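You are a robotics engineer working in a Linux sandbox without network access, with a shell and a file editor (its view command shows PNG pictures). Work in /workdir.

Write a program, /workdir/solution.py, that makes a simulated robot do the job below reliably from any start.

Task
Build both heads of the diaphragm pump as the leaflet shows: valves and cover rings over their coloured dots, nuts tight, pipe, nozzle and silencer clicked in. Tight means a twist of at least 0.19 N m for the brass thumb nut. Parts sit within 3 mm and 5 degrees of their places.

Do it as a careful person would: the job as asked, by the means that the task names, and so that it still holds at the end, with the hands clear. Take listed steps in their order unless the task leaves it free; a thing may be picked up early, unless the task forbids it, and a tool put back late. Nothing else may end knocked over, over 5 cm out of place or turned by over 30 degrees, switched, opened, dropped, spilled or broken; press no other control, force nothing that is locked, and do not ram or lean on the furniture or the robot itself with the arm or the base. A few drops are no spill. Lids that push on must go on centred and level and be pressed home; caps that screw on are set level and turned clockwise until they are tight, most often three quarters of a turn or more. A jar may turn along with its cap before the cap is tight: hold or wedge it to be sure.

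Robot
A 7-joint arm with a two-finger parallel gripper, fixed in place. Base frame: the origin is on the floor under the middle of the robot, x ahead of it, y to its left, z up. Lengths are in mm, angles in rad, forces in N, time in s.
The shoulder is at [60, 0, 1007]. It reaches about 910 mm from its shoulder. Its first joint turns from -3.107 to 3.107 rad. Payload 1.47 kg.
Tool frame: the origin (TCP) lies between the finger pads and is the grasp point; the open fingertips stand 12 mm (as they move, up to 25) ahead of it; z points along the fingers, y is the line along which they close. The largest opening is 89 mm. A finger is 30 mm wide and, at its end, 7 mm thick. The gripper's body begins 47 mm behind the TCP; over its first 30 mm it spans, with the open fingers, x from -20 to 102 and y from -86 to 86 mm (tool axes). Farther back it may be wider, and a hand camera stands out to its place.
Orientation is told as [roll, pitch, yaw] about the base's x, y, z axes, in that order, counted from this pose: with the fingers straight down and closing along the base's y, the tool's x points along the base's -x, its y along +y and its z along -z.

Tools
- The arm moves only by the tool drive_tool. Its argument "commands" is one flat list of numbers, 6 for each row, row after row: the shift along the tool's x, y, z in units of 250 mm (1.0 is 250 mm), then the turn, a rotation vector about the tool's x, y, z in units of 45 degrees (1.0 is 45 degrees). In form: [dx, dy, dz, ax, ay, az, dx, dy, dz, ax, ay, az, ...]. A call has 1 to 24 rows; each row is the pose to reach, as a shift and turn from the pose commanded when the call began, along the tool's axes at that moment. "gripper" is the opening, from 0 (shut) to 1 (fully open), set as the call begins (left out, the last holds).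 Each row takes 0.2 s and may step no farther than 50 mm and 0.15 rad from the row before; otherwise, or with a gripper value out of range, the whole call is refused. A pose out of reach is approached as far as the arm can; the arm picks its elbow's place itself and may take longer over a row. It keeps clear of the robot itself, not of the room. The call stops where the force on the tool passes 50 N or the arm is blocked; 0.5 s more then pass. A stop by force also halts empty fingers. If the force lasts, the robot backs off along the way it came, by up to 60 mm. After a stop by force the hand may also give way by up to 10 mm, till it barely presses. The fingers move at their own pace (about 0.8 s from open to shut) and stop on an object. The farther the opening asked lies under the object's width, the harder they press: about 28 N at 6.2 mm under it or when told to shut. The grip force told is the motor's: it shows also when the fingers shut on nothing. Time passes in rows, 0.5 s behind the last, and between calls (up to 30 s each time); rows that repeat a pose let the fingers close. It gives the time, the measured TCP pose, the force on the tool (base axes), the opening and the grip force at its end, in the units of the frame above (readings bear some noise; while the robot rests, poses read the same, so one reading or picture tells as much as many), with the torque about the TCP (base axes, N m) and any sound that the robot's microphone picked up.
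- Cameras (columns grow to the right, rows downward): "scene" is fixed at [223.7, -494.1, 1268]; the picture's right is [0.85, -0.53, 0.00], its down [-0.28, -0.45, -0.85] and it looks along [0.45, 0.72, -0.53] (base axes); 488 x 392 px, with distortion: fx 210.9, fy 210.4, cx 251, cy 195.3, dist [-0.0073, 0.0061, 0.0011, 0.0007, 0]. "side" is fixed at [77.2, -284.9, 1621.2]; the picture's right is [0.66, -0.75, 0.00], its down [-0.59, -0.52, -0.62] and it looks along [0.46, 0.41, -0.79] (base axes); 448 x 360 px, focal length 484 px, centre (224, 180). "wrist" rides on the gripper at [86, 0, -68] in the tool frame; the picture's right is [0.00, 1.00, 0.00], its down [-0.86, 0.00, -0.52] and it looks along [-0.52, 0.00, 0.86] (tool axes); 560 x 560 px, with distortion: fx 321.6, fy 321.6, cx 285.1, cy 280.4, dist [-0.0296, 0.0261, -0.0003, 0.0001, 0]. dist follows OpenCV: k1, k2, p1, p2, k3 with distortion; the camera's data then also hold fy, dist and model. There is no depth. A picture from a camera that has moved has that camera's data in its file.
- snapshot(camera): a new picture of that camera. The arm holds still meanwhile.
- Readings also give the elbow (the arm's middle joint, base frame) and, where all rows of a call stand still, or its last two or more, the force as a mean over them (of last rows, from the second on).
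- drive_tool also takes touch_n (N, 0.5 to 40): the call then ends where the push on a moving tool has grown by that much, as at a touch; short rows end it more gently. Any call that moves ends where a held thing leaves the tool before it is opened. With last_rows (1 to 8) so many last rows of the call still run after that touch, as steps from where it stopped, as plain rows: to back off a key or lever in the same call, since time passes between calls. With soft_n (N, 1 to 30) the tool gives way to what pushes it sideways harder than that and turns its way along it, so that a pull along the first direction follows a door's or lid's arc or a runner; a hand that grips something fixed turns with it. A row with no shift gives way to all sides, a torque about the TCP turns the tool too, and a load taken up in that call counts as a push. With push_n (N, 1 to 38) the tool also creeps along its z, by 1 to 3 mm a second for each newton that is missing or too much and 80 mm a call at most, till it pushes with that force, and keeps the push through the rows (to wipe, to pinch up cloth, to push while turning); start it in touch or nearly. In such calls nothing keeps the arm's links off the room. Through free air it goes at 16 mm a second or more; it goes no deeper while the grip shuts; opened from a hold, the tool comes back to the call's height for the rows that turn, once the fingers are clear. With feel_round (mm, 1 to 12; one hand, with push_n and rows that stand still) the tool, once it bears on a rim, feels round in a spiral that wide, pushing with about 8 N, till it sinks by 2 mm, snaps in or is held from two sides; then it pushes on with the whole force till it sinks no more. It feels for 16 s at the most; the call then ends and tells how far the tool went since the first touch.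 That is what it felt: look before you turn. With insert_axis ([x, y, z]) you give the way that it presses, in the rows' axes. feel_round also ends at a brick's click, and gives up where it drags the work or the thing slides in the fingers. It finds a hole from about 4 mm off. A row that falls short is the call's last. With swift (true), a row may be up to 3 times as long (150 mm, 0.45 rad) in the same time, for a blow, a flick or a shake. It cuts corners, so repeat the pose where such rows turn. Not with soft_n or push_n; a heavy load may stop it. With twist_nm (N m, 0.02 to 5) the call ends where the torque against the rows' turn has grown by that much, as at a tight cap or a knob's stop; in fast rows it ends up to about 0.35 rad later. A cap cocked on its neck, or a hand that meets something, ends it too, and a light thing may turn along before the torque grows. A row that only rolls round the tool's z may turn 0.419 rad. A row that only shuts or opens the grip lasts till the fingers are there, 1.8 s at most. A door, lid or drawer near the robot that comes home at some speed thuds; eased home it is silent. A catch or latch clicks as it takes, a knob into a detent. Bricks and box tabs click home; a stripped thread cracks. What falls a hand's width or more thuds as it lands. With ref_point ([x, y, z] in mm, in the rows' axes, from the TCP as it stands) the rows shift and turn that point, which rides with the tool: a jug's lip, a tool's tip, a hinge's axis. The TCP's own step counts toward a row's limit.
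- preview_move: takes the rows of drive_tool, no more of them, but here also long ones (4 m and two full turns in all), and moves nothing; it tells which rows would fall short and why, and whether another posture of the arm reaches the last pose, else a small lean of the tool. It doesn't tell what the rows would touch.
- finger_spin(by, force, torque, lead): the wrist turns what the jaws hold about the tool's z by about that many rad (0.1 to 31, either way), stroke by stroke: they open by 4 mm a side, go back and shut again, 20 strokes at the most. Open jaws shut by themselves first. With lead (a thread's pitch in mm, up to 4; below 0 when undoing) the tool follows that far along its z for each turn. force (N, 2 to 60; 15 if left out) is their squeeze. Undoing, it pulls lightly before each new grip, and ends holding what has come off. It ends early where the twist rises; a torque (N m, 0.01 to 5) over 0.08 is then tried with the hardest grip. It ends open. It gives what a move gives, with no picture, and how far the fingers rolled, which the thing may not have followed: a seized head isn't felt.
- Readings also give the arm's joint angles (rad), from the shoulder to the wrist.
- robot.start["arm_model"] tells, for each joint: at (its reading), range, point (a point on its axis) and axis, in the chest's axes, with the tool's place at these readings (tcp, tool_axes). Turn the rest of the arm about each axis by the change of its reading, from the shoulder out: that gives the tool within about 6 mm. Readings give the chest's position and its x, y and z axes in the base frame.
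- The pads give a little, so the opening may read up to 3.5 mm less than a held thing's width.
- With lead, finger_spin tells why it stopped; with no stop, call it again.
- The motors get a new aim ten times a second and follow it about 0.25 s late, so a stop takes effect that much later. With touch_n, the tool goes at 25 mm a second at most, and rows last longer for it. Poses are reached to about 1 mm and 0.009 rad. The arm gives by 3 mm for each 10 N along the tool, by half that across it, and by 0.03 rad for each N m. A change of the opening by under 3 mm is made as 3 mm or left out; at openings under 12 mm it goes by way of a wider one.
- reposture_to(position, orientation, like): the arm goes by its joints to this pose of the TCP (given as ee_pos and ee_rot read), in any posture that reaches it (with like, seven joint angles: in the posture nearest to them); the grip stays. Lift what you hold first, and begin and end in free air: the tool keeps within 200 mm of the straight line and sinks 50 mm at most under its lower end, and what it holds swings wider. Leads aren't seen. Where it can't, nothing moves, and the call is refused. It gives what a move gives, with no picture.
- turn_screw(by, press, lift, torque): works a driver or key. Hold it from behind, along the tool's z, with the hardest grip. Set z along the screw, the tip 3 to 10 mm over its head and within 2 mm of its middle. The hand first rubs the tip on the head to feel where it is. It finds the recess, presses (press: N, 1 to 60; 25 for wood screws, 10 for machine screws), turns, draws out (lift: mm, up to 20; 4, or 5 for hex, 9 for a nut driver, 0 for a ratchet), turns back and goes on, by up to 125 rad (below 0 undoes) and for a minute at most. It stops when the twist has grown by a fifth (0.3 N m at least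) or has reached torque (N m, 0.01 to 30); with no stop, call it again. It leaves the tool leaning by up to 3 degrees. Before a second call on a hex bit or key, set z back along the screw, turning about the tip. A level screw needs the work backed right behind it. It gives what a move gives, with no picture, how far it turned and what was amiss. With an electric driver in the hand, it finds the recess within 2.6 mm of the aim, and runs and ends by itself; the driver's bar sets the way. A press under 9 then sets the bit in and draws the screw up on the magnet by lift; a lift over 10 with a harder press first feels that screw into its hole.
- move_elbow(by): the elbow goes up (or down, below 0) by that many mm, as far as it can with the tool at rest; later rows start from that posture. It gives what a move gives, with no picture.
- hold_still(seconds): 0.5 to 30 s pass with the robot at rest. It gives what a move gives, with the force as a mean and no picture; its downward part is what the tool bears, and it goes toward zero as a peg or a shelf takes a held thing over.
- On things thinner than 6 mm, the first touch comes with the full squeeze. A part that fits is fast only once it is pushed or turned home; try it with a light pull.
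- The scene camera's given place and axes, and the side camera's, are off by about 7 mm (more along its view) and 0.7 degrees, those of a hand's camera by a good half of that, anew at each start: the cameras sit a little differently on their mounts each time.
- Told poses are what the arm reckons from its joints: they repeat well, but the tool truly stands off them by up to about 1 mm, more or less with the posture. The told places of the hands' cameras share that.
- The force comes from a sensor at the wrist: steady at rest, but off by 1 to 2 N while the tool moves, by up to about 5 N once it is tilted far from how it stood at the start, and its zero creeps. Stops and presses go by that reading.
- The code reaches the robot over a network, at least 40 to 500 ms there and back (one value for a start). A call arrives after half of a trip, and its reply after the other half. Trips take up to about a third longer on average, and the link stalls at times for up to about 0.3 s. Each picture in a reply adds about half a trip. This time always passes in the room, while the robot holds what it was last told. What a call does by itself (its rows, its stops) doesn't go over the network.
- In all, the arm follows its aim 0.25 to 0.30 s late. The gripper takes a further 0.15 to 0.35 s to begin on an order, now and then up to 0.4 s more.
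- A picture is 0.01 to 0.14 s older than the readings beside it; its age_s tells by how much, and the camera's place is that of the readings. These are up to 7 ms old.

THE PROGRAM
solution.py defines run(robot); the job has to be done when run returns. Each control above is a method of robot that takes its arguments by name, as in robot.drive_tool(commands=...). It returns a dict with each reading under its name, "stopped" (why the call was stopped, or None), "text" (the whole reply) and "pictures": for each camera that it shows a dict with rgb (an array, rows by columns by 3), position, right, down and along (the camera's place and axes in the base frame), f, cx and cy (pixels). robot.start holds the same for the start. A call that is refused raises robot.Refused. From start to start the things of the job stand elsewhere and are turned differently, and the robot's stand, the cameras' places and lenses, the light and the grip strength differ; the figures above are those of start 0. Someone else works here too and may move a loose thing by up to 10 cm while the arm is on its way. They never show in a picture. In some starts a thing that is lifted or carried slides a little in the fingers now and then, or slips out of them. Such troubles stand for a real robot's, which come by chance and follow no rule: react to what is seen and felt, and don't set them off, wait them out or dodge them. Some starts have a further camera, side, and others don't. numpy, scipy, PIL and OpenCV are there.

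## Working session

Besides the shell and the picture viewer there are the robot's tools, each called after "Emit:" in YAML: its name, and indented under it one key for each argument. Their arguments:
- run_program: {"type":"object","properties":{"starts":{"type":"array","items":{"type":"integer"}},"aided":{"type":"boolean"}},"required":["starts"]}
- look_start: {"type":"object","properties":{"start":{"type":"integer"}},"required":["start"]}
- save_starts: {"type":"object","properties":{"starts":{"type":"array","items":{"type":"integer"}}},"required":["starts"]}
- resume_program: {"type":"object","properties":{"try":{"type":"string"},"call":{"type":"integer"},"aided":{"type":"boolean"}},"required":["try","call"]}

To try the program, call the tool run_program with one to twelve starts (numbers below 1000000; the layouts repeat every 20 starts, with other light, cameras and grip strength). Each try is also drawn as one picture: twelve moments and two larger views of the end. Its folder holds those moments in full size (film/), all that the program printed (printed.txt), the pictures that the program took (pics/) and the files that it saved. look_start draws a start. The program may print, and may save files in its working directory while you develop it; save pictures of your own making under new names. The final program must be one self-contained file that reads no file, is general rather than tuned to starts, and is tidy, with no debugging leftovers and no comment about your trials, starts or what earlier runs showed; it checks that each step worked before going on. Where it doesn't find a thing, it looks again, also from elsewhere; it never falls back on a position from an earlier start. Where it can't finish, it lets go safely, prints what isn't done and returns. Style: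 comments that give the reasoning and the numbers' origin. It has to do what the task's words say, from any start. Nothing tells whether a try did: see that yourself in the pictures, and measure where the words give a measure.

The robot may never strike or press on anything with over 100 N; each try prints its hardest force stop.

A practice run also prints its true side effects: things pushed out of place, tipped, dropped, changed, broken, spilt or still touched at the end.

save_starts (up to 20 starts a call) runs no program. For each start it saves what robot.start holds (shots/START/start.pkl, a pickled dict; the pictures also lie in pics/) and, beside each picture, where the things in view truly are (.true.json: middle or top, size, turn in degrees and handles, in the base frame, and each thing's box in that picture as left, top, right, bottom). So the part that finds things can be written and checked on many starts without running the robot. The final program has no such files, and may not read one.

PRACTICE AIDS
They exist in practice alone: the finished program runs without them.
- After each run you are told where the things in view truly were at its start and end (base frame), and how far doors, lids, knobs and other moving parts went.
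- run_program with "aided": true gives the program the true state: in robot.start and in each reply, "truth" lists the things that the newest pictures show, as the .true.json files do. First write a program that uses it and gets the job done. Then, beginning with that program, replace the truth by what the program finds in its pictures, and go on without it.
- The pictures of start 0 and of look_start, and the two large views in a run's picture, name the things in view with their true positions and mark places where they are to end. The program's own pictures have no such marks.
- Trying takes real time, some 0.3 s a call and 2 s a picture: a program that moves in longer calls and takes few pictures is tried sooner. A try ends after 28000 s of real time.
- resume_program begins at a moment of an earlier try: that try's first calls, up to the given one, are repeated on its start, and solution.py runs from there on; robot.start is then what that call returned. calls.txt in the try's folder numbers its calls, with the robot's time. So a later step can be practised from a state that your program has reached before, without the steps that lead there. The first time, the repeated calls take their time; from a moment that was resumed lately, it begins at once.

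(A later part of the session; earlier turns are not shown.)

```bash
cd /workdir && cat src/40_arm.py; cat dev/x_drag.py; cat dev/plan3.py
```

```text
# ---------------------------------------------------------------------------
# The arm
# ---------------------------------------------------------------------------

FULL_GAP = 89.0
EMPTY_GAP = 7.0                         # wider than a stud, narrower than any part
FINGERS_DOWN = np.diag([-1.0, 1.0, -1.0])
SHOULDER = np.array([60.0, 0.0, 1007.0])
SHORTEST, LONGEST = 150.0, 635.0        # the usual stretch, short of the folded and the straight arm (649)
LIGHT_TOUCH = 4.5                       # N; the reading is off by up to 2 N while the tool moves
FOREARM = surface(*post(0, 0, -250, 50, 60)[0], 40)
GIVE = np.array([0.15, 0.15, 0.3])      # mm for each N, by the data sheet


class Trouble(Exception):
    """A step did not go as it should."""


def tip_reach(gap):
    """How far the fingertips stand ahead of the TCP.

    The fingers swing on 55 mm links: 12 mm when open, 25 mm at the most.
    """
    return np.sqrt(55 ** 2 - (gap / 2 - 9) ** 2) - 30


@lru_cache(maxsize=None)
def hand_shape(gap):
    """The fingers and the body in the tool frame; the fingers' steps were measured by touch."""
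    tip, pad, widest = tip_reach(gap), gap / 2, 66 + 0.23 * gap
    solids = box((-20, -widest, -77), (20, widest, -47))
    for below, above, thick, wide in ((0, 6, 7, 15), (6, 42, 16, 15), (42, 55, 24, 20),
                                      (55, 59, 32, 20), (59, 63, 40, 20), (63, tip + 47, 48, 20)):
        outer = min(pad + thick, widest)
        if above > below:
            solids += box((-wide, pad, tip - above), (wide, outer, tip - below))
            solids += box((-wide, -outer, tip - above), (wide, -pad, tip - below))
    return Shape([], solids)


def hand_solids(gap):
    """The fingers, the body and the camera's bracket; the housing (felt at x = -56); the camera and the wrist."""
    return (hand_shape(gap).solids + box((20, -20, -77), (110, 20, -62)), box((-61, -62, -140), (45, 62, -77)),
            box((45, -20, -122), (110, 20, -77)) + box((-61, -62, -290), (45, 62, -140)))


@lru_cache(maxsize=None)
def hand_points(gap):
    """Points on the whole hand; near the fingers they are too close together to miss a stud."""
    return np.concatenate([surface(*solid, spacing)
                           for solids, spacing in zip(hand_solids(gap), (5, 7, 15)) for solid in solids])


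@lru_cache(maxsize=None)
def fingertip_points(gap):
    return hand_points(gap)[hand_points(gap)[:, 2] > tip_reach(gap) - 12]


@lru_cache(maxsize=None)
def hand_corners(gap):
    return np.concatenate([surface(*solid, 1000) for solids in hand_solids(gap) for solid in solids])


def tool_pose(position, yaw, pitch=0.0, roll=0.0):
    """The fingers point down; the camera looks toward yaw, and straight down at a pitch of 0.54."""
    return pose_of(position, Rotation.from_euler("ZYX", [yaw, pitch, roll]).as_matrix() @ FINGERS_DOWN)


def tool_angles(pose):
    """Yaw, pitch and roll."""
    return Rotation.from_matrix(pose[:3, :3] @ FINGERS_DOWN).as_euler("ZYX")


def bearing(position):
    return np.arctan2(position[1] - SHOULDER[1], position[0] - SHOULDER[0])


def radius_of(pose):
    return np.linalg.norm(pose[:2, 3] - SHOULDER[:2])


def angle_about(axis, start, end):
    return np.arctan2(axis @ np.cross(start, end), start @ end)


def posture(pose):
    """The joint angles for a tool pose with the elbow straight up, and the stretch of the two long links.

    Lengths and bends are from the arm's model. The forearm ends 76 mm off the
    tool's axis, on a side that depends on its own direction, hence the rounds.
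    """
    upper_arm, forearm = 297.7, 351.2
    fingers, wrist = pose[:3, 2], apply(pose, (0, 0, -246.7)) - SHOULDER
    ahead = unit(wrist * [1, 1, 0])
    for _ in range(5):
        outward = unit(ahead - (ahead @ fingers) * fingers)
        end = wrist - 76 * outward
        stretch, turn = np.linalg.norm(end), np.arctan2(end[1], end[0])
        at_shoulder, at_wrist = (np.arccos(np.clip((a * a + stretch ** 2 - b * b) / (2 * a * stretch), -1, 1))
                                 for a, b in ((upper_arm, forearm), (forearm, upper_arm)))
        slope = np.arccos(end[2] / stretch)
        upper, lower = slope - at_shoulder - 0.177, slope + at_wrist + 0.2225
        ahead = np.array([np.sin(lower) * np.cos(turn), np.sin(lower) * np.sin(turn), np.cos(lower)])
    roll = angle_about(ahead, np.array([-np.sin(turn), np.cos(turn), 0]), np.cross(ahead, fingers))
    return np.array([turn, upper, 0, lower - upper, roll, np.arccos(ahead @ fingers),
                     angle_about(fingers, outward, pose[:3, 0])]), stretch


def is_easy(pose):
    """Whether the arm holds the pose freely.

    Leaning back by 0.75, the elbow meets the mast on the robot's stand. The wrist
    locks where the sixth joint is straight and flips over beyond that; the seventh stops at 3.05.
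    """
    joints, stretch = posture(pose)
    return (SHORTEST <= stretch <= LONGEST + 6 and joints[1] > -0.68
            and abs(joints[4]) < 1.7 and 0.3 < joints[5] < 2.6 and abs(joints[6]) < 2.9)


def arm_points(pose, gap):
    """Points on the hand, and on a forearm 120 mm thick, which comes low when the hand leans."""
    turn, upper, _, bend = posture(pose)[0][:4]
    forearm = frame(yaw=turn) @ tilted(0, upper + bend)
    outward = unit(forearm[:3, 2] - (forearm[:3, 2] @ pose[:3, 2]) * pose[:3, 2])
    forearm[:3, 3] = apply(pose, (0, 0, -246.7)) - 76 * outward
    return np.vstack([apply(pose, hand_points(round(gap))), apply(forearm, FOREARM)])


def drawn_in(pose, by):
    """The pose moved toward the robot on the level."""
    angle = bearing(pose[:3, 3])
    return frame(-by * np.cos(angle), -by * np.sin(angle)) @ pose


def within_reach(pose):
    """The pose moved toward the robot or away from it, as far as the arm's stretch needs."""
    for _ in range(3):
        stretch = posture(pose)[1]
        pose = drawn_in(pose, stretch - np.clip(stretch, SHORTEST + 5, LONGEST))
    return pose


def aimed_at(point, distance, wrist, pitch):
    """The tool pose whose camera looks at point from that distance, with about that angle in the last joint."""
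    camera = tool_pose((0, 0, 0), bearing(point) + PI - wrist, pitch) @ MOUNT
    return within_reach(frame(*(point - distance * camera[:3, 2] - camera[:3, 3])) @ camera @ inverse(MOUNT))


def path_between(start, goal, step, turn_step=0.12):
    """Poses on a straight line up to goal; the hand turns the way that the last joint allows."""
    angles = tool_angles(start)
    change, shift = tool_angles(goal) - angles, goal[:3, 3] - start[:3, 3]
    joints = posture(goal)[0] - posture(start)[0]
    change[0] = joints[0] - joints[6] + wrap(change[0] - joints[0] + joints[6])
    # The wrist, 250 mm behind the tool, cuts 3 mm off the arc where the fingers' direction turns by 0.3.
    lean = max(np.linalg.norm(pose[:2, 2]) for pose in (start, goal))
    sway = np.linalg.norm(change * (lean, 1, 1))
    count = int(np.ceil(max(np.linalg.norm(shift) / step, np.linalg.norm(change) / turn_step, sway / 0.3, 1)))
    return [tool_pose(start[:3, 3] + shift * share, *(angles + change * share))
            for share in np.arange(1, count + 1) / count]


class Arm:
    """Moves by absolute poses.

    Rows count from the commanded pose, which is kept as aim: the arm lands
    within 0.3 mm of it at random, so correcting by the readings would only add noise.
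    """

    def __init__(self, robot):
        self.robot = robot
        self.correction = np.eye(4)
        self.holds = False      # whether a part should be in the fingers
        self.snaps = 0          # how many push fits have been heard to snap
        self.mount, self.offset = MOUNT, np.zeros(6)
        self.sightings = []     # for each picture: the tool's pose as it was read, and the camera's
        self.note(robot.start)

    def note(self, reply, aim=None):
        """Takes in a reply's readings. Returns why the call was stopped, or None."""
        self.reply = reply
        self.gap = reply["finger_gap"]
        self.force = np.array(reply["contact_force"], float)
        self.snaps += "snap" in str(reply.get("heard"))
        self.reading = tool_pose(reply["ee_pos"], *reply["ee_rot"][::-1])
        self.pose = nudged(self.reading, self.offset)
        self.aim = self.pose if aim is None or reply.get("stopped") else aim
        if self.holds and (self.gap < EMPTY_GAP or "left the tool" in (reply.get("stopped") or "")):
            self.holds = False
            raise Trouble("the part slipped out of the fingers")
        return reply.get("stopped")

    @property
    def position(self):
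        return self.pose[:3, 3]

    def look(self):
        """A picture, once the arm has come to rest."""
        self.note(self.robot.hold_still(seconds=0.5), self.aim)
        view = View(self.robot.snapshot(camera="wrist")["pictures"]["wrist"], self.gap, self.correction, self.mount)
        self.sightings.append((self.reading, view.told))
        log("    offset", (view.tool - self.pose)[:3, 3], (view.tool - self.aim)[:3, 3], self.offset[:3], (self.mount - MOUNT)[:3, 3])  #DEV
        self.pose = view.tool
        # A call that pushes by itself leaves the commanded pose some mm from the aim.
        if np.linalg.norm(self.position - self.aim[:3, 3]) > 1.3:
            self.aim = self.pose
        return view

    def reconcile(self):
        """Makes the tool's reading and the pictures tell the same pose.

        The reading is off by a steady millimetre or so in the base frame, and the camera's
        mount by up to 4 mm in the tool frame. As the hand turns, the two can be told apart.
        """
        pairs = [(reading, told @ inverse(MOUNT)) for reading, told in self.sightings]
        # Both errors are expected to be some ten times a reading's noise.
        slopes = np.vstack([np.c_[np.eye(3), reading[:3, :3]] for reading, _ in pairs] + [0.1 * np.eye(6)])
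        misses = np.concatenate([(seen - reading)[:3, 3] for reading, seen in pairs] + [np.zeros(6)])
        errors = np.linalg.lstsq(slopes, misses, rcond=None)[0]
        turns = Rotation.from_matrix([seen[:3, :3] @ reading[:3, :3].T for reading, seen in pairs])
        self.mount, self.offset = frame(*errors[3:]) @ MOUNT, np.r_[errors[:3], turns.as_rotvec().mean(axis=0)]

    def drive(self, poses, **options):
        """One call through these poses. Returns why it stopped early, or None."""
        back = inverse(self.aim)
        rows = [np.r_[step[:3, 3] / 250, Rotation.from_matrix(step[:3, :3]).as_rotvec() / (PI / 4)]
                for step in (back @ pose for pose in poses)]
        reply = self.robot.drive_tool(commands=np.ravel(rows).tolist(), **options)
        is_short = "out of reach" in reply["text"]
        stopped = self.note(reply, None if is_short or "push_n" in options else poses[-1])
        log("   drive", len(rows), options, self.position, self.position - poses[-1][:3, 3], self.force, self.gap, np.array(self.reply["joint angles"])[[2, 3, 6]], extra(self.reply))  #DEV
        if is_short:
            raise Trouble("a pose was out of reach")
        return stopped

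    def move(self, goal, step=40.0, **options):
        """Goes to goal, step mm a row. Returns why it stopped early, or None."""
        while True:
            path = path_between(self.aim, goal, step)
            # The last pose is repeated, so that the lagging arm has arrived when it is read.
            stopped = self.drive(path + path[-1:] if len(path) < 24 else path[:22], **options)
            if stopped or len(path) < 24:
                return stopped

    def go(self, goal, step=40.0, **options):
        """A move on which nothing should be met."""
        stopped = self.move(goal, step, **options)
        if stopped:
            raise Trouble(f"a move was stopped: {stopped}")

    def shift(self, by):
        """Shifts the aim, so that a push which is already there is kept."""
        return self.drive([frame(*by) @ self.aim] * 2)

    def set_gap(self, gap):
        self.drive([self.aim], gripper=float(np.clip(gap / FULL_GAP, 0, 1)))

    def swing(self, goal):
        """Goes to goal by the joints. Rows would let the elbow drift sideways and down."""
        if self.sightings:
            self.reconcile()
        read = nudged(goal, -self.offset)
        try:
            stopped = self.note(self.robot.reposture_to(
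                position=read[:3, 3].tolist(), orientation=tool_angles(read)[::-1].tolist(),
                like=posture(goal)[0].tolist()), goal)
        except self.robot.Refused:
            # Close to the robot there may be no way by the joints; rows steer the elbow round the mast.
            stopped = self.move(goal)
        log("   swing", self.position, self.position - goal[:3, 3], self.gap, np.array(self.reply["joint angles"]) - posture(goal)[0], self.reply["clock"], extra(self.reply))  #DEV
        if stopped:
            raise Trouble(f"a move was stopped: {stopped}")

    def glide(self, goal):
        """Swings to goal in legs so short that they stay within about 6 mm of the straight line."""
        for pose in path_between(self.aim, goal, 120, 0.9):
            self.swing(pose)


def truth_of(robot, name):
    t = robot.snapshot(camera="wrist")
    return [(x.get('name'), x.get('middle'), x.get('turn', x.get('turned'))) for x in t.get('truth', []) if name in str(x.get('name'))]


def drag(arm, robot, name, top, yaw, pitch, way, depth):
    tool = tool_pose((0, 0, 0), yaw, pitch)
    tips = apply(tool, fingertip_points(0))
    lowest = np.r_[tips[tips[:, 2] < tips[:, 2].min() + 1.5, :2].mean(axis=0), tips[:, 2].min()]
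    start = frame(*(np.array(top) - lowest)) @ tool
    arm.go(within_reach(at_height(arm.aim, 930)), 25)
    arm.set_gap(0)
    arm.glide(within_reach(at_height(start, 930)))
    arm.go(raised(start, 20), 15, touch_n=6)
    arm.look()
    print(name, 'before', truth_of(robot, name))
    free = arm.force
    arm.move(raised(start, -5), 1, touch_n=LIGHT_TOUCH)
    print(' touched', arm.position - start[:3, 3], arm.force - free)
    arm.shift((0, 0, -depth))
    print(' pressed', arm.position - start[:3, 3], arm.force - free)
    for _ in range(4):
        s = arm.move(frame(*np.array(way) / 4) @ arm.aim, 2, touch_n=15)
        print('  moved', arm.position - start[:3, 3], arm.force - free, s)
    arm.go(raised(arm.aim, 25), 5)
    print(name, 'after', truth_of(robot, name))


def run(robot):
    robot = Recorder(robot)
    arm = Arm(robot)
    drag(arm, robot, 'silver', (777, 292, 748), bearing((777, 292)) + PI + 0.5, 0.55, (36, -36, 0), 2)
    drag(arm, robot, 'nut', (408, 346, 735), bearing((408, 346)) + PI, 0.0, (0, -40, 0), 1)
    drag(arm, robot, 'nut', (292, 485, 735), bearing((292, 485)) + PI, 0.5, (40, 0, 0), 1)
import sys,time; sys.path.insert(0,'/workdir/dev')
import off
from off import *
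from truth import world
KS={'block':BLOCK,'blue':BLUE_COVER,'silver':SILVER_COVER,'green':GREEN_VALVE,'red':RED_VALVE,'nut':NUT}
def load(s):
    d=pickle.load(open(f'/workdir/tmp/world{s}.pkl','rb')); b=Bench(); W=world(s,vars(off))
    b.case,b.tray,b.leaflets=d['case'],d['tray'],d['leaflets']
    for p in b.loose: p.pose=b.tray@frame(*p.pocket)
    b.loose+=[Part(KS[n],q) for n,q in W if n in KS]
    corners=[apply(pose,(s*210,0,0))[:2] for pose in b.leaflets for s in SIDES]
    b.work_area=cv2.convexHull(np.float32([pose[:2,3] for _,pose in b.things()]+corners))
    return b
def step(b,out):
    part,plan=None if b.fitted else b.crowded_part(),None
    if part is None: part,plan=b.choose()
    if plan:
        out.append(f'{part.kind.name[:2]}{plan.cost:.0f}'); b.take(part); b.fitted.append(plan.sites[1].seat); return part
    for p in [part]+b.neighbours(part):
        plan=b.plan_aside(p)
        if plan: break
    else:
        t0=time.time(); push=b.plan_push(part)
        if not push: out.append('STUCK '+part.kind.name); return False
        d=(push[1]-push[0])[:2,3]; out.append(f'PUSH{np.linalg.norm(d):.0f} {np.degrees(tool_angles(push[0])[1:]).round()} {time.time()-t0:.0f}s')
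        b.leave(part,frame(*(d-3*unit(d)))@part.pose); return True
    g,start,end=plan; l=np.degrees(lean_of(end))
    out.append(f'<{p.kind.name[:2]} {np.degrees(lean_of(start)):.0f}>{l:.0f} p{np.degrees(tool_angles(start@g.tool)[1]):.0f}>')
    # what the part does when let go
    t={11:0,69:31}.get(round(l),90 if round(l)==101 and not p.kind.below else None)
    if t is not None: end=frame(*apply(end,p.kind.middle)[:2],b.z,np.arctan2(end[0,2],-end[1,2]))@resting(p.kind,tilted(np.radians(t)))
    b.leave(p,end); return True
if __name__=='__main__':
  for s in map(int,sys.argv[1:]):
    t0=time.time(); b=load(s); out=[]; snaps={}
    while b.open_seats() and len(out)<30:
        snaps.setdefault(len(b.fitted),([(p.kind.name,p.pose,p.pocket) for p in b.loose],[sum(b.steps,[]).index(x) for x in b.fitted]))
        if not step(b,out): break
    print(s,' '.join(out),round(time.time()-t0),flush=True)
    pickle.dump(snaps,open(f'/workdir/tmp/states{s}.pkl','wb'))
```

```bash
cd /workdir && grep -l PUSH runs/*/printed.txt 2>/dev/null | head -20; ls runs | tail -20; cat dev/plan4.py dev/stuck2.py dev/far1.py; cat dev/devhead.py | head -80
```

```text
027_start192
027_start193
027_start194
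027_start196
027_start197
027_start198
027_start199
028_start200
028_start201
028_start202
028_start203
028_start204
028_start205
028_start206
028_start207
028_start209
028_start212
028_start214
028_start218
029_start218
import sys,time; sys.path.insert(0,'/workdir/dev')
from plan3 import *
K={k.name:k for k in (GREEN_VALVE,RED_VALVE,NUT,BLOCK,BLUE_COVER,SILVER_COVER,PIPE,NOZZLE,SILENCER,DIAPHRAGM)}
LIES={DIAPHRAGM:[(31,0),(180,0)],BLOCK:[(180,0),(0,90),(90,0)],BLUE_COVER:[(180,0),(0,90)],SILVER_COVER:[(180,0),(0,90)],GREEN_VALVE:[(90,0),(180,0)],RED_VALVE:[(90,0),(180,0)],NUT:[(180,0),(67,0),(90,0)],PIPE:[(100.3,0)],NOZZLE:[(90,0),(100,0)],SILENCER:[(90,0)]}
def case(s,n,seed):
    rng=np.random.default_rng(seed); b=load(s); parts,fit=pickle.load(open(f'/workdir/tmp/states{s}.pkl','rb'))[n]
    b.loose=[Part(K[k],p,q) for k,p,q in parts]; b.fitted=[sum(b.steps,[])[i] for i in fit]
    seat=b.open_seats()[0]; part=next(p for p in b.loose if p.kind is seat.kind); k=part.kind
    a,c=part.pose[:2,3],(b.case@seat.pose)[:2,3]; b.take(part); lie=LIES[k][rng.integers(len(LIES[k]))]
    for _ in range(500):
        xy=a+(c-a)*rng.random()+rng.normal(size=2)*15
        pose=frame(*xy,b.z,rng.random()*7)@resting(k,tilted(*np.radians(lie)))
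        room=clearance(apply(pose,k.shape.skin),b.things(),60)
        if room>0.5: break
    b.leave(part,pose); return b,part,lie,room
if __name__=='__main__':
  t00=time.time()
  for seed in range(int(sys.argv[1]),10000):
    if time.time()-t00>float(sys.argv[2]): break
    rng=np.random.default_rng(seed+999); s=int(rng.integers(20)); n=int(rng.integers(17))
    if not os.path.exists(f'/workdir/tmp/states{s}.pkl'): continue
    t0=time.time(); b,part,lie,room=case(s,n,seed); out=[]; r=radius_of(part.pose)
    while len(out)<6 and step(b,out) is True: pass
    print(s,n,seed,part.kind.name,lie,f'room {room:.0f} r {r:.0f}:',' '.join(out),round(time.time()-t0),flush=True)
import sys; sys.path.insert(0,'/workdir/dev')
from plan4 import *
for a in sys.argv[1:]:
    s,n,seed=map(int,a.split(',')); b,part,lie,room=case(s,n,seed); out=[]
    while len(out)<6 and step(b,out) is True: pass
    print(a,part.kind.name,lie,' '.join(out),flush=True)
import sys,time; sys.path.insert(0,'/workdir/dev')
from plan3 import *
def sample_case(seed):
    rng=np.random.default_rng(seed); s=int(rng.integers(20)); b=load(s); b.loose=[p for p in b.loose if p.pocket is not None and p.kind is not DIAPHRAGM]
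    kind=(NUT,RED_VALVE)[int(rng.integers(2))]; b.fitted=sum(b.steps,[])[:13 if kind is NUT else 6]
    L=b.leaflets[0]; F=frame(*L[:2,3],b.z,yaw_of(L))
    for _ in range(3000):
        xy=rng.uniform((-470,-150),(-30,45)); pose=F@frame(*xy); pt=raised(pose,5)[None,:3,3]
        if xy[1]>-30 and xy[0]>-230: continue
        if radius_of(pose)<850 and clearance(pt,[(TRAY,b.tray)],99)>34 and clearance(pt,[(CASE,b.case)],99)>27 and clearance(pt,[(LEAFLET,L)],99)>30: break
    part=Part(kind,frame(*pose[:3,3])); b.loose.append(part); return s,b,part,xy,pt
if __name__=='__main__':
  t00=time.time()
  for seed in range(int(sys.argv[1]),10000):
    if time.time()-t00>float(sys.argv[2]): break
    t0=time.time(); s,b,part,xy,pt=sample_case(seed); site=b.site_of(part)
    plan=Plan([site]); res=f'up {plan.cost:.0f}'
    if not plan.grip:
        res='NONE'
        for rest,ways in enumerate(ways_to_rest(part.kind)):
            w=best_way(ways,site)
            if w: res=f'hold rest{rest} {site.rate(w[0])[0]:.0f} {np.degrees(tool_angles(site.rate(w[0])[1]@w[0].tool)).round()}'; break
    print(seed,s,part.kind.name[:5],xy.round(),'r',round(radius_of(part.pose)),'tray',round(clearance(pt,[(TRAY,b.tray)],999)),'case',round(clearance(pt,[(CASE,b.case)],999)),'leaf',round(clearance(pt,[(LEAFLET,b.leaflets[0])],999)),res,round(time.time()-t0),flush=True)
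import pickle as _pk, numpy as _np, cv2 as _cv2, time as _time
_np.set_printoptions(precision=2,suppress=True,linewidth=250)
_LAST=[None]; _LOG=open('log.txt','w'); _REC=[]; _N=[0]; _PICS=[0]
def log(*a):
    print(f'[{len(_REC)}]',*[round(float(x),3) if isinstance(x,(float,_np.floating)) else x for x in a],file=_LOG,flush=True)
def extra(reply):
    std=('clock','ee_pos','ee_rot','contact_force','ft_torque','finger_gap','grasp_force','joint angles','elbow','chest','joints allow','truth','stops so far','mean force')
    return ' | '.join(l.replace('the force on the tool changed by as much as was asked','TOUCH').split('; the commanded')[0] for l in reply['text'].split('\n') if not l.startswith(std))
class Recorder:
    def __init__(s,robot):
        s._r=robot; s.start=robot.start; s.Refused=robot.Refused; s._f=open('rec.pkl','wb'); s._save('start',{},robot.start)
    def _save(s,n,kw,o):
        q=dict(o); q['pictures']={c:{**p,'rgb':_cv2.imencode('.png',p['rgb'])[1]} for c,p in o['pictures'].items() if c=='wrist'}
        _pk.dump((n,kw,q),s._f); s._f.flush()
    def __getattr__(s,n):
        def f(**kw):
            t=_time.time(); o=getattr(s._r,n)(**kw); o['wall']=(t,_time.time()); _LAST[0]=o; _REC.append(n); s._save(n,kw,o); return o
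        return f
def overlay(view,items,name,size=280):
    im=_cv2.resize(view.rgb.astype('uint8')[:,:,::-1],None,fx=2,fy=2,interpolation=_cv2.INTER_CUBIC)
    for shape,pose,others in items:
        for u in view.edges_of(shape,pose,others)[1]: _cv2.circle(im,tuple(int(a) for a in (u+.5)*2),1,(255,0,255),-1)
    _cv2.imwrite(f'o{len(_REC):04d}_{name}.jpg',im,[_cv2.IMWRITE_JPEG_QUALITY,88])
DEG=_np.array([1,1,1,57.3,57.3,57.3])
import os as _os
def check_map(b): log('map',[(p.kind.name[:6],p.pose[:2,3].round().tolist()) for p in b.bench.loose if p.pocket is None],b.arm.reply['clock'],_time.process_time())
def dev_trouble(b):
    try: overlay(View(b.robot.snapshot(camera="wrist")["pictures"]["wrist"],b.arm.gap,b.arm.correction),[],"trouble")
    except Exception as e: log('no picture',e)
```

```bash
cd /workdir && cat src/35_finding.py; cat dev/x_lay.py dev/x_near.py dev/x_drop.py
```

```text
# ---------------------------------------------------------------------------
# Finding things: colour patterns matched with a top view made of several pictures
# ---------------------------------------------------------------------------

MAP_LOW, MAP_HIGH = np.array([120.0, -600.0]), np.array([1000.0, 740.0])      # all that the arm can reach


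def shade_and_hue(tones, weights):
    """Log colours as brightness, red-green and yellow-blue."""
    mix = np.array([[1 / 3, 1 / 3, 1 / 3], [1, -1, 0], [0.5, 0.5, -1]]) * np.array(weights)[:, None]
    return (tones @ mix.T).astype(np.float32)


def bench_tone(views):
    """The log colour of the bench: the commonest one above the fingers, found by mean shift."""
    tones = np.concatenate([np.log(view.rgb[:400:6, ::6].reshape(-1, 3) + 8) for view in views])
    mode = np.median(tones, axis=0)
    for _ in range(4):
        distance = np.linalg.norm(shade_and_hue(tones - mode, (0.3, 1, 1)), axis=1)
        mode = np.median(tones[distance < np.percentile(distance, 30)], axis=0)
    return mode


def top_view(views, bench, pattern, others, supports):
    """Log colours over the bench's, on a grid at the pattern's height over the bench and the supports.

    Only what lies at that height shows alike in all the pictures, so their
    median keeps it and blurs the rest.
    """
    cell = pattern.cell
    x, y = np.meshgrid(*(np.arange(low, high, cell) for low, high in zip(MAP_LOW, MAP_HIGH)))
    grid = np.stack([x, y, ground(x, y, bench, supports) + pattern.height], axis=-1)
    coarse = grid[::int(8 / cell), ::int(8 / cell)]
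    layers = []
    for view in views:
        pixels = view.project(grid)
        seen = view.shows(coarse.reshape(-1, 3), others).reshape(coarse.shape[:2]).astype(np.uint8)
        seen = cv2.resize(cv2.erode(seen, np.ones((3, 3))), x.shape[::-1], interpolation=cv2.INTER_NEAREST)
        layer = np.log(sample(cv2.GaussianBlur(view.rgb, (0, 0), cell / 4), pixels, cv2.INTER_LINEAR) + 8)
        layer[(seen == 0) | (pixels[..., 1] > 470)] = np.nan
        layers.append(layer)
    layers = np.sort(layers, axis=0)
    count = np.maximum(np.sum(~np.isnan(layers), axis=0, keepdims=True), 1)
    median = sum(np.take_along_axis(layers, middle, 0)[0] for middle in ((count - 1) // 2, count // 2)) / 2
    return np.nan_to_num(median - bench_tone(views))


def match_pattern(views, pattern, bench, others, supports=()):
    """For each cell of the top view, the pattern's best score (1 is perfect) and its yaw there.

    The score is Dice's, 2 a.b / (a.a + b.b), over the pattern and a border of
    bench round it; the mean brightness is left out.
    """
    cell = pattern.cell
    seen = shade_and_hue(top_view(views, bench, pattern, others, supports), pattern.weights)
    energy = np.sum(seen ** 2, axis=-1)
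    half = int((pattern.radius + pattern.border) / cell) + 1
    fine = np.arange(-3 * half - 1, 3 * half + 2) * cell / 3
    x, y = np.meshgrid(fine, fine)
    best, yaws = np.full(energy.shape, -1, np.float32), np.zeros(energy.shape)

    def shrunk(image):
        return cv2.resize(image.astype(np.float32), (2 * half + 1,) * 2, interpolation=cv2.INTER_AREA)

    def summed(image, kernel):
        return cv2.filter2D(image, -1, kernel, borderType=cv2.BORDER_CONSTANT)

    # One step of yaw moves the pattern's farthest corner by two cells.
    for yaw in np.arange(0, pattern.period or 0.01, 2 / half):
        colours, window = pattern.paint(x * np.cos(yaw) + y * np.sin(yaw), y * np.cos(yaw) - x * np.sin(yaw))
        wanted, window = shade_and_hue(np.log(shrunk(colours) / 100), pattern.weights), shrunk(window)
        wanted[..., 0] -= np.average(wanted[..., 0], weights=window)
        common = sum(summed(seen[..., i], wanted[..., i] * window) for i in range(3))
        score = 2 * common / (summed(energy, window) - summed(seen[..., 0], window) ** 2 / window.sum()
                              + np.sum(wanted ** 2 * window[..., None]))
        yaws[score > best] = yaw
        best = np.maximum(best, score)
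    return best, yaws


def peaks(scores, yaws, pattern, bench, least):
    """Scores and poses of the local best matches, the best first."""
    size = 2 * int(min(pattern.radius, 25) / pattern.cell) + 1
    rows, columns = np.nonzero((scores > least) & (scores == cv2.dilate(scores, np.ones((size, size)))))
    found = [(scores[row, column], frame(*MAP_LOW + pattern.cell * np.array([column, row]), bench, yaws[row, column]))
             for row, column in zip(rows, columns)]
    return sorted(found, key=itemgetter(0), reverse=True)


def candidates(views, pattern, bench, least, others=()):
    return peaks(*match_pattern(views, pattern, bench, others), pattern, bench, least)


def remoteness(pose, anchors):
    """A penalty for lying far from all the anchors.

    The kit lies within about 340 mm of the crankcase or the tray. Another job's
    things, some of which look like parts, begin about 480 mm from them.
    """
    return max(min(apart(pose, anchor) for anchor in anchors) - 320, 0) / 250


def find(views, shape, pattern, bench, others, anchors):
    """Merits and upright poses where both the colours and the edges suit, the likeliest first."""
    spread = [4, 4, 0, 0, 0, 0.05 if pattern.period else 0]
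    free = [(score - remoteness(pose, anchors), pose) for score, pose in candidates(views, pattern, bench, 0.45, others)
            if clearance(raised(pose, 5)[None, :3, 3], others, 5) == 5]
    rated = []
    for score, pose in sorted(free, key=itemgetter(0), reverse=True)[:16]:
        fit = Fit(views, shape, pose, spread, others, reaches=(4, 3, 2, 1.5))
        # Real things reach a sum of 1.2 (in blurred pictures) to 1.9.
        if score + fit.share > 1.05:
            rated.append((score + fit.share, fit.pose))
    found = []
    for merit, pose in sorted(rated, key=itemgetter(0), reverse=True):
        log("   candidate", pose[:2, 3], np.degrees(wrap(yaw_of(pose))), merit)  #DEV
        if all(apart(pose, other) > pattern.radius for _, other in found):
            found.append((merit, pose))
    return found


def find_leaflet(views, bench, others, case):
    """It faces the robot from up to 300 mm behind the crankcase; other leaflets and the wall's foot lie farther off.

    Its long margin tells little about where it lies along it, so the fit starts from several places.
    """
    guesses = [(score - max(apart(pose, case) - 300, 0) / 150, pose)
               for score, pose in candidates(views, LEAFLET_PATTERN, bench, 0.5, others)
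               if np.cos(yaw_of(pose) + PI / 2 - bearing(pose[:3, 3])) > 0.5]
    rated = []
    for (score, pose), x in product(sorted(guesses, key=itemgetter(0), reverse=True)[:3], (0, -25, 25, -50, 50)):
        fit = Fit(views, LEAFLET, pose @ frame(x) @ LEAFLET_LEAN, [15, 8, 0, 0, 0, 0.05], others, inverse(LEAFLET_LEAN),
                  reaches=(12, 8, 5, 3, 2))
        rated.append((score + fit.share, fit.pose))
    log("   leaflet", [(pose[:2, 3].round(), round(float(merit), 2)) for merit, pose in rated])  #DEV
    # The leaflet reaches a sum of 1.15 to 1.65.
    return [pose for merit, pose in sorted(rated, key=itemgetter(0), reverse=True)[:1] if merit > 1]


# ---------------------------------------------------------------------------
# Finding how a part lies, whichever way it has fallen
# ---------------------------------------------------------------------------

def edge_maps(view, blur):
    """For eight directions: how near each pixel is to an edge across it; 1 on the edge, fading over blur px."""
    across, down = (cv2.Sobel(view.tones, cv2.CV_32F, *order) for order in ((1, 0), (0, 1)))
    slope = np.sqrt(np.mean((across + 1j * down) ** 2, axis=2))
    # Sobel's weights sum to 8; slopes of 3 are grain.
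    edges = cv2.Canny(np.int16(slope.real), np.int16(slope.imag), 8 * 3, 8 * 5, L2gradient=True) > 0
    maps = []
    for direction in np.arange(8) * PI / 8:
        suits = edges & (np.abs(np.cos(np.angle(slope) - direction)) > np.cos(0.35))
        maps.append(np.exp(-0.5 * (cv2.distanceTransform(np.uint8(~suits), cv2.DIST_L2, 3) / blur) ** 2))
    return np.array(maps)


def resting(kind, attitude):
    """The part in that attitude, touching the plane z = 0 with its middle over the origin."""
    pose = attitude @ frame(*-kind.middle)
    return raised(pose, -apply(pose, kind.shape.skin)[:, 2].min())


def attitudes(kind):
    """A round part may point anywhere; the others lie on one of their faces, or lean a little from it."""
    step = min(0.3, 7 / kind.radius)
    if not kind.period:
        return [frame(yaw=yaw) @ tilted(tilt) for tilt in np.linspace(0, PI, 13)
                for yaw in np.arange(0, 2 * PI, step / max(np.sin(tilt), 0.01))]
    faces = [tilted(tilts[0]) for tilts in kind.rests] + [tilted(0, PI / 2)] * kind.is_plate
    return [frame(yaw=yaw) @ tilted(*lean) @ face for face in faces for yaw in np.arange(0, 2 * PI, step)
            for lean in ((0, 0), (0.3, 0), (-0.3, 0), (0, 0.3), (0, -0.3))]


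def is_vacant(points, taken):
    """Whether a part's middle could lie at these points; no two parts' middles (taken) come within 9 mm."""
    return np.linalg.norm(points[..., None, :] - taken, axis=-1).min(axis=-1, initial=9) >= 9


def rough_poses(views, kind, foot, taken):
    """The poses that put most of the part's edges near the pictures' edges.

    They lie round foot, a point on its support; it may also have sunk into a hole.
    """
    step = 1.5 + kind.radius / 12
    shifts = step * np.array(list(product(range(-4, 5), range(-4, 5), range(-5, 5))))
    maps = [edge_maps(view, 0.5 * step * view.focal[0] / np.linalg.norm(view.eye - foot)) for view in views]
    offsets = [np.rint(view.project(foot + shifts) - view.project(foot)).astype(int) for view in views]
    rated = []
    for attitude in attitudes(kind):
        pose, total, count = frame(*foot) @ resting(kind, attitude), 0, 0
        for view, nearness, offset in zip(views, maps, offsets):
            _, pixels, normals = view.edges_of(kind.shape, pose)
            direction = np.rint(np.arctan2(normals[:, 1], normals[:, 0]) * 8 / PI).astype(int) % 8
            rows, columns = nearness.shape[1:]
            index = (direction * rows * columns + np.rint(pixels).astype(int) @ (1, columns))[:, None]
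            total += nearness.take(index + offset @ (1, columns), mode="clip").sum(axis=0)
            count += len(pixels)
        total *= is_vacant(apply(pose, kind.middle) + shifts, taken)
        rated.append((total.max() / max(count, 1), frame(*shifts[total.argmax()]) @ pose))
    return [pose for _, pose in sorted(rated, key=itemgetter(0), reverse=True)[:16]]


def level_pivot(kind, pose):
    """A level frame at the part's middle, given in the part's own."""
    return inverse(pose) @ frame(*apply(pose, kind.middle), yaw_of(pose))


def locate(views, kind, foot, bench, others, taken):
    """The best fit of the part near foot. Upside down it differs only by a few edges, so both ways up are tried."""
    def fitted(pose):
        fit = Fit(views, kind.shape, pose, [3, 3, 3, 0.2, 0.2, 0.2], others, frame(*kind.middle), (6, 4, 3, 2, 1.5))
        if foot_of(kind, fit.pose)[2] > bench - 1.5:
            return fit
        # Sunk into the bench, the wrong way up might suit better than the right one.
        pose = settled(kind, fit.pose, bench)
        return Fit(views, kind.shape, pose, [2, 2, 0.1, 0, 0, 0.05], others, level_pivot(kind, pose), (3, 2, 1.5))

    def hits_over_misses(fit):
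        return fit.count * (fit.share - 0.6)

    best = max(map(fitted, rough_poses(views, kind, foot, taken)), key=hits_over_misses)
    flipped = fitted(best.pose @ kind.flip)
    log("   located", kind.name, [(apply(f.pose, kind.middle), round(np.degrees(lean_of(f.pose))), round(float(f.share), 2), f.count) for f in (best, flipped)])  #DEV
    return max(best, flipped, key=hits_over_misses)


def settled(kind, pose, bench):
    """The pose without a fit's noise: a face that is nearly level is level, and what nearly touches the bench does."""
    if kind.is_reversible and lean_of(pose) > PI / 2:
        pose = pose @ kind.flip
    # A round part's x is made level.
    turn = (pose if kind.period else frame(yaw=np.arctan2(pose[0, 2], -pose[1, 2])) @ tilted(lean_of(pose)))[:3, :3]
    up = max([*turn.T, *-turn.T], key=itemgetter(2))
    if up[2] > np.cos(0.1):
        turn = Rotation.from_rotvec(np.cross(up, (0, 0, 1))).as_matrix() @ turn
    pose = pose_of(apply(pose, kind.middle) - turn @ kind.middle, turn)
    gap = foot_of(kind, pose)[2] - bench
    return raised(pose, -gap) if gap < 2.5 else pose


def foot_of(kind, pose):
    """The point under the part's middle that is as low as its lowest."""
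    return np.r_[apply(pose, kind.middle)[:2], apply(pose, kind.shape.skin)[:, 2].min()]


def colours_suit(views, kind, pose):
    """Whether the part's red marks look red and its green marks green, taken together."""
    redness = 0
    for points, sign in kind.marks:
        for view in views:
            colours = sample(view.rgb, view.project(apply(pose, points))[None], cv2.INTER_LINEAR)
            redness += sign * np.mean(shade_and_hue(np.log(colours + 8), (1, 1, 1))[..., 1])
    return redness >= 0

NAMES={DIAPHRAGM:'diaphragm',BLOCK:'block',GREEN_VALVE:'green check',RED_VALVE:'red check',BLUE_COVER:'blue head',SILVER_COVER:'silver head',NUT:'nut',PIPE:'pipe',NOZZLE:'nozzle',SILENCER:'silencer'}
JOBS={(461,-58):[GREEN_VALVE,NUT],(500,50):[RED_VALVE,NUT],(654,-40):[PIPE,DIAPHRAGM],(534,-80):[BLUE_COVER,BLOCK]}
def run(robot):
    robot=Recorder(robot); b=Builder(robot); arm,bench=b.arm,b.bench
    b.survey()
    mid=apply(bench.case,(0,50,0))[:2]
    key=min(JOBS,key=lambda k:np.linalg.norm(mid-k)); kinds=JOBS[key]
    if np.linalg.norm(mid-key)>8:
        b.survey=(lambda old,first=[1]: lambda: first.pop() if first else old())(b.survey)
        return b.build()
    def tell(part):
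        c=apply(part.pose,part.kind.middle)
        tt=[u for u in _LAST[0].get('truth',[]) if NAMES[part.kind] in u['name']]
        if tt:
            t=min(tt,key=lambda u:np.linalg.norm(np.array(u['centre'])-c)); log('TRUTH',part.kind.name,np.array(t['centre'])-c,t.get('tilt'),np.degrees(lean_of(part.pose)))
    for kind in kinds:
        part=min((p for p in bench.loose if p.kind is kind),key=lambda p:Plan([bench.site_of(p)]).cost)
        try:
            for rest in range(1,len(kind.rests)):
                t0=_time.time()
                source=bench.site_of(part)
                grip,pose=best_way(ways_to_rest(kind)[rest],source) or (None,None)
                if not grip and rest==1:
                    b.move_aside(part); source=bench.site_of(part)
                    grip,pose=best_way(ways_to_rest(kind)[rest],source) or (None,None)
                if not grip: log('NOTE no way to lay',kind.name,rest); break
                end=bench.place_for(part,grip,pose,rest)
                if end is None: log('NOTE no place',kind.name,rest); break
                start=source.rate(grip)[1]
                log('LAY',kind.name,rest,grip.width,[np.degrees(tool_angles(q@grip.tool)).round() for q in (start,end)],_time.time()-t0)
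                b.pick(part,grip,start); b.put_down(end)
                bench.lose(part,settled(kind,part.pose,bench.z))
                if not b.examine(part,foot_of(kind,part.pose)): raise Trouble('not there')
                tell(part)
            for _ in range(4):
                if part.is_upright: break
                b.move_aside(part); tell(part)
        except (Trouble,robot.Refused) as e:
            log('TROUBLE',e); dev_trouble(b)
            try: b.free_the_hand(); b.survey()
            except (Trouble,robot.Refused) as e: log('TROUBLE',e)
    b.leave_off()

def run(robot):
    robot=Recorder(robot); arm=Arm(robot); arm.offset=np.array([.4,.7,.9,0,0,0])
    for z,wrist,pitch in ((886,2.3,-0.2),(886,0,0),(886,-1.5,0),(886,1.5,0.5),(886,-2.3,-0.2),(1000,0,0),(1000,2.3,0),(950,0,-0.6),(950,0,0.6)):
        ok=None
        for r in range(300,100,-12):
            ang=-0.5
            p=tool_pose((60+r*np.cos(ang),r*np.sin(ang),z),ang+PI-wrist,pitch)
            j,s=posture(p)
            try: arm.swing(p); ok=(r,j[[1,3,5,6]],round(s))
            except robot.Refused as e:
                print(z,wrist,pitch,'last ok',ok,'refused',r,j[[1,3,5,6]],round(s),str(e)[:60]); break
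        else: print(z,wrist,pitch,'all ok',ok)
        arm.swing(tool_pose((330,-150,1000),-0.5+PI-wrist,0))

NAMES={DIAPHRAGM:'diaphragm',BLOCK:'block',GREEN_VALVE:'green check',RED_VALVE:'red check',BLUE_COVER:'blue head',SILVER_COVER:'silver head',NUT:'nut',PIPE:'pipe',NOZZLE:'nozzle',SILENCER:'silencer'}
def run(robot):
    robot=Recorder(robot); b=Builder(robot); arm,bench=b.arm,b.bench
    b.survey()
    rng=np.random.default_rng(int(abs(bench.case[0,3])))
    order=[NOZZLE,SILENCER,PIPE,DIAPHRAGM,GREEN_VALVE,RED_VALVE,NUT,BLUE_COVER,BLOCK]
    parts=sorted([p for p in bench.loose if p.kind in order],key=lambda p:order.index(p.kind))[:-1]
    def shot():
        v=arm.look(); return _LAST[0].get('truth',[])
    for part in parts:
        kind=part.kind
        try:
            plan=Plan([bench.site_of(part)])
            if not plan.grip: log('no grip',kind.name); continue
            p0=part.pose.copy()
            b.pick(part,plan.grip,plan.poses[0])
            way=unit((bench.case[:3,3]-p0[:3,3])*[1,1,0])
            far=apart(bench.case,p0)
            d=min(rng.choice([0,50,110]),max(far-220,0))
            b.rise()
            up=rng.choice([0,0,40]) if kind.width<50 else 70
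            if d or up: b.travel(raised(frame(*(way*d))@arm.aim,max(up,b.clear_height(frame(*(way*d))@arm.aim,bench.things())-arm.position[2])))
            speed=rng.choice([0,12,20]) if far>200 else 0
            low=(arm.pose@b.held)[2,3]-kind.below-bench.z; at=(arm.pose@b.held)[:3,3]
            arm.drive([frame(*(way*speed*i))@arm.aim for i in (1,2,3)],gripper=min(1,(kind.width+8)/89))
            b.part=None
            log('DROP',kind.name,'from',p0[:2,3],'at',at,'height',low,'speed',speed*5,extra(arm.reply))
            arm.go(within_reach(at_height(arm.aim,bench.z+190)))
            arm.set_gap(89)
            spot=np.r_[at[:2]+way[:2]*speed*2,bench.z]
            arm.glide(aimed_at(spot,330,0,0.54))
            known=[q.pose for q in bench.loose if q.kind is kind]
            t=[t for t in shot() if NAMES[kind] in t['name'] and all(np.linalg.norm(np.array(t['centre'][:2])-q[:2,3])>6 for q in known)]
            if not t: log('LOST',kind.name); continue
            t=min(t,key=lambda t:np.linalg.norm(np.array(t['centre'])-spot))
            log('LANDED',kind.name,np.linalg.norm(np.array(t['centre'][:2])-at[:2]),t)
            c=np.array(t['centre'],float)
            if c[2]<700: continue
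            for dist,wrist,pitch in ((230,0,0.54),(240,1.9,0),(240,-1.9,0)):
                goal=aimed_at(c,dist,wrist,pitch)
                goal=at_height(goal,b.clear_height(goal,bench.things()))
                if clearance(apply(goal,hand_points(89)),[(LEAFLET,q) for q in bench.leaflets],20)<20: continue
                b.travel(goal)
                tt=[u for u in shot() if NAMES[kind] in u['name']]
                log('VIEW',kind.name,min(tt,key=lambda u:np.linalg.norm(np.array(u['centre'])-c)) if tt else None)
            q=Part(kind,frame(c[0],c[1],t['foot_top_z'][0],np.radians(t['yaw']))); bench.loose.append(q)
        except (Trouble,robot.Refused) as e:
            log('TROUBLE',e); b.part=None
            arm.set_gap(kind.width+10); arm.go(within_reach(at_height(arm.pose,bench.z+190)))
    try: b.survey()
    except Trouble as e: log('TROUBLE',e)
```

```bash
cd /workdir && ls runs/028_start218 runs/027_start193; grep -r "PUSH" runs/*/log.txt runs/*/*/log.txt 2>/dev/null | cut -c1-200 | awk -F: '{c[$1]++; if(c[$1]<3) print}' | head -20; ls tmp/*.txt tmp/*.log 2>/dev/null; cat runs/027_start193/printed.txt | head -30
```

```text
runs/027_start193:
calls.txt
film
film.png
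log.txt
o0176_unseen.jpg
o0179_trouble.jpg
o0246_examined0.jpg
o0246_examined1.jpg
o0386_trouble.jpg
o0455_examined0.jpg
o0455_examined1.jpg
o0508_examined0.jpg
o0508_examined1.jpg
o0509_trouble.jpg
o0577_examined0.jpg
o0577_examined1.jpg
o0653_examined0.jpg
o0653_examined1.jpg
o0739_examined0.jpg
o0739_examined1.jpg
pics
printed.txt
rec.pkl
solution.py

runs/028_start218:
calls.txt
film
film.png
log.txt
o0061_unseen.jpg
o0064_trouble.jpg
o0132_examined0.jpg
o0132_examined1.jpg
o0232_trouble.jpg
o0298_examined0.jpg
o0298_examined1.jpg
o0613_examined0.jpg
o0613_examined1.jpg
o0662_examined0.jpg
o0662_examined1.jpg
o0711_examined0.jpg
o0711_examined1.jpg
o0760_examined0.jpg
o0760_examined1.jpg
o0809_examined0.jpg
o0809_examined1.jpg
o0858_examined0.jpg
o0858_examined1.jpg
o0907_examined0.jpg
o0907_examined1.jpg
o0956_examined0.jpg
o0956_examined1.jpg
o1005_examined0.jpg
o1005_examined1.jpg
o1054_examined0.jpg
o1054_examined1.jpg
o1103_examined0.jpg
o1103_examined1.jpg
o1152_examined0.jpg
o1152_examined1.jpg
o1201_examined0.jpg
o1201_examined1.jpg
o1250_examined0.jpg
o1250_examined1.jpg
o1299_examined0.jpg
o1299_examined1.jpg
o1348_examined0.jpg
o1348_examined1.jpg
o1397_examined0.jpg
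o1397_examined1.jpg
o1446_examined0.jpg
o1446_examined1.jpg
o1495_examined0.jpg
o1495_examined1.jpg
o1544_examined0.jpg
o1544_examined1.jpg
pics
printed.txt
rec.pkl
solution.py
runs/027_start192/log.txt:[959] PUSH thumb nut [763.72 291.63 748.22] [772.95 295.45 748.22] [-97.5    0.    18.91]
runs/027_start193/log.txt:[455] PUSH green valve [504.64  46.82 747.07] [554.64  46.82 747.07] [-150.      0.     37.82]
runs/028_start218/log.txt:[563] PUSH silver cover [776.49 211.48 747.93] [776.49 221.48 747.93] [150.     0.   -18.91]
runs/028_start218/log.txt:[613] PUSH silver cover [776.31 211.49 747.93] [776.31 221.49 747.93] [150.     0.   -18.91]
tmp/c0.txt
tmp/c1.txt
tmp/d1.txt
tmp/d2.txt
tmp/e0.txt
tmp/e1.txt
tmp/ex0.txt
tmp/ex1.txt
tmp/f0.txt
tmp/f1.txt
tmp/log.txt
tmp/p1.txt
tmp/p2.txt
tmp/w0.txt
tmp/w1.txt
Trouble: the valve block is no longer where it was seen. Looking again.
Trouble: the part slipped out of the fingers. Looking again.
Trouble: the green valve did not stay where it was put. Looking again.
```

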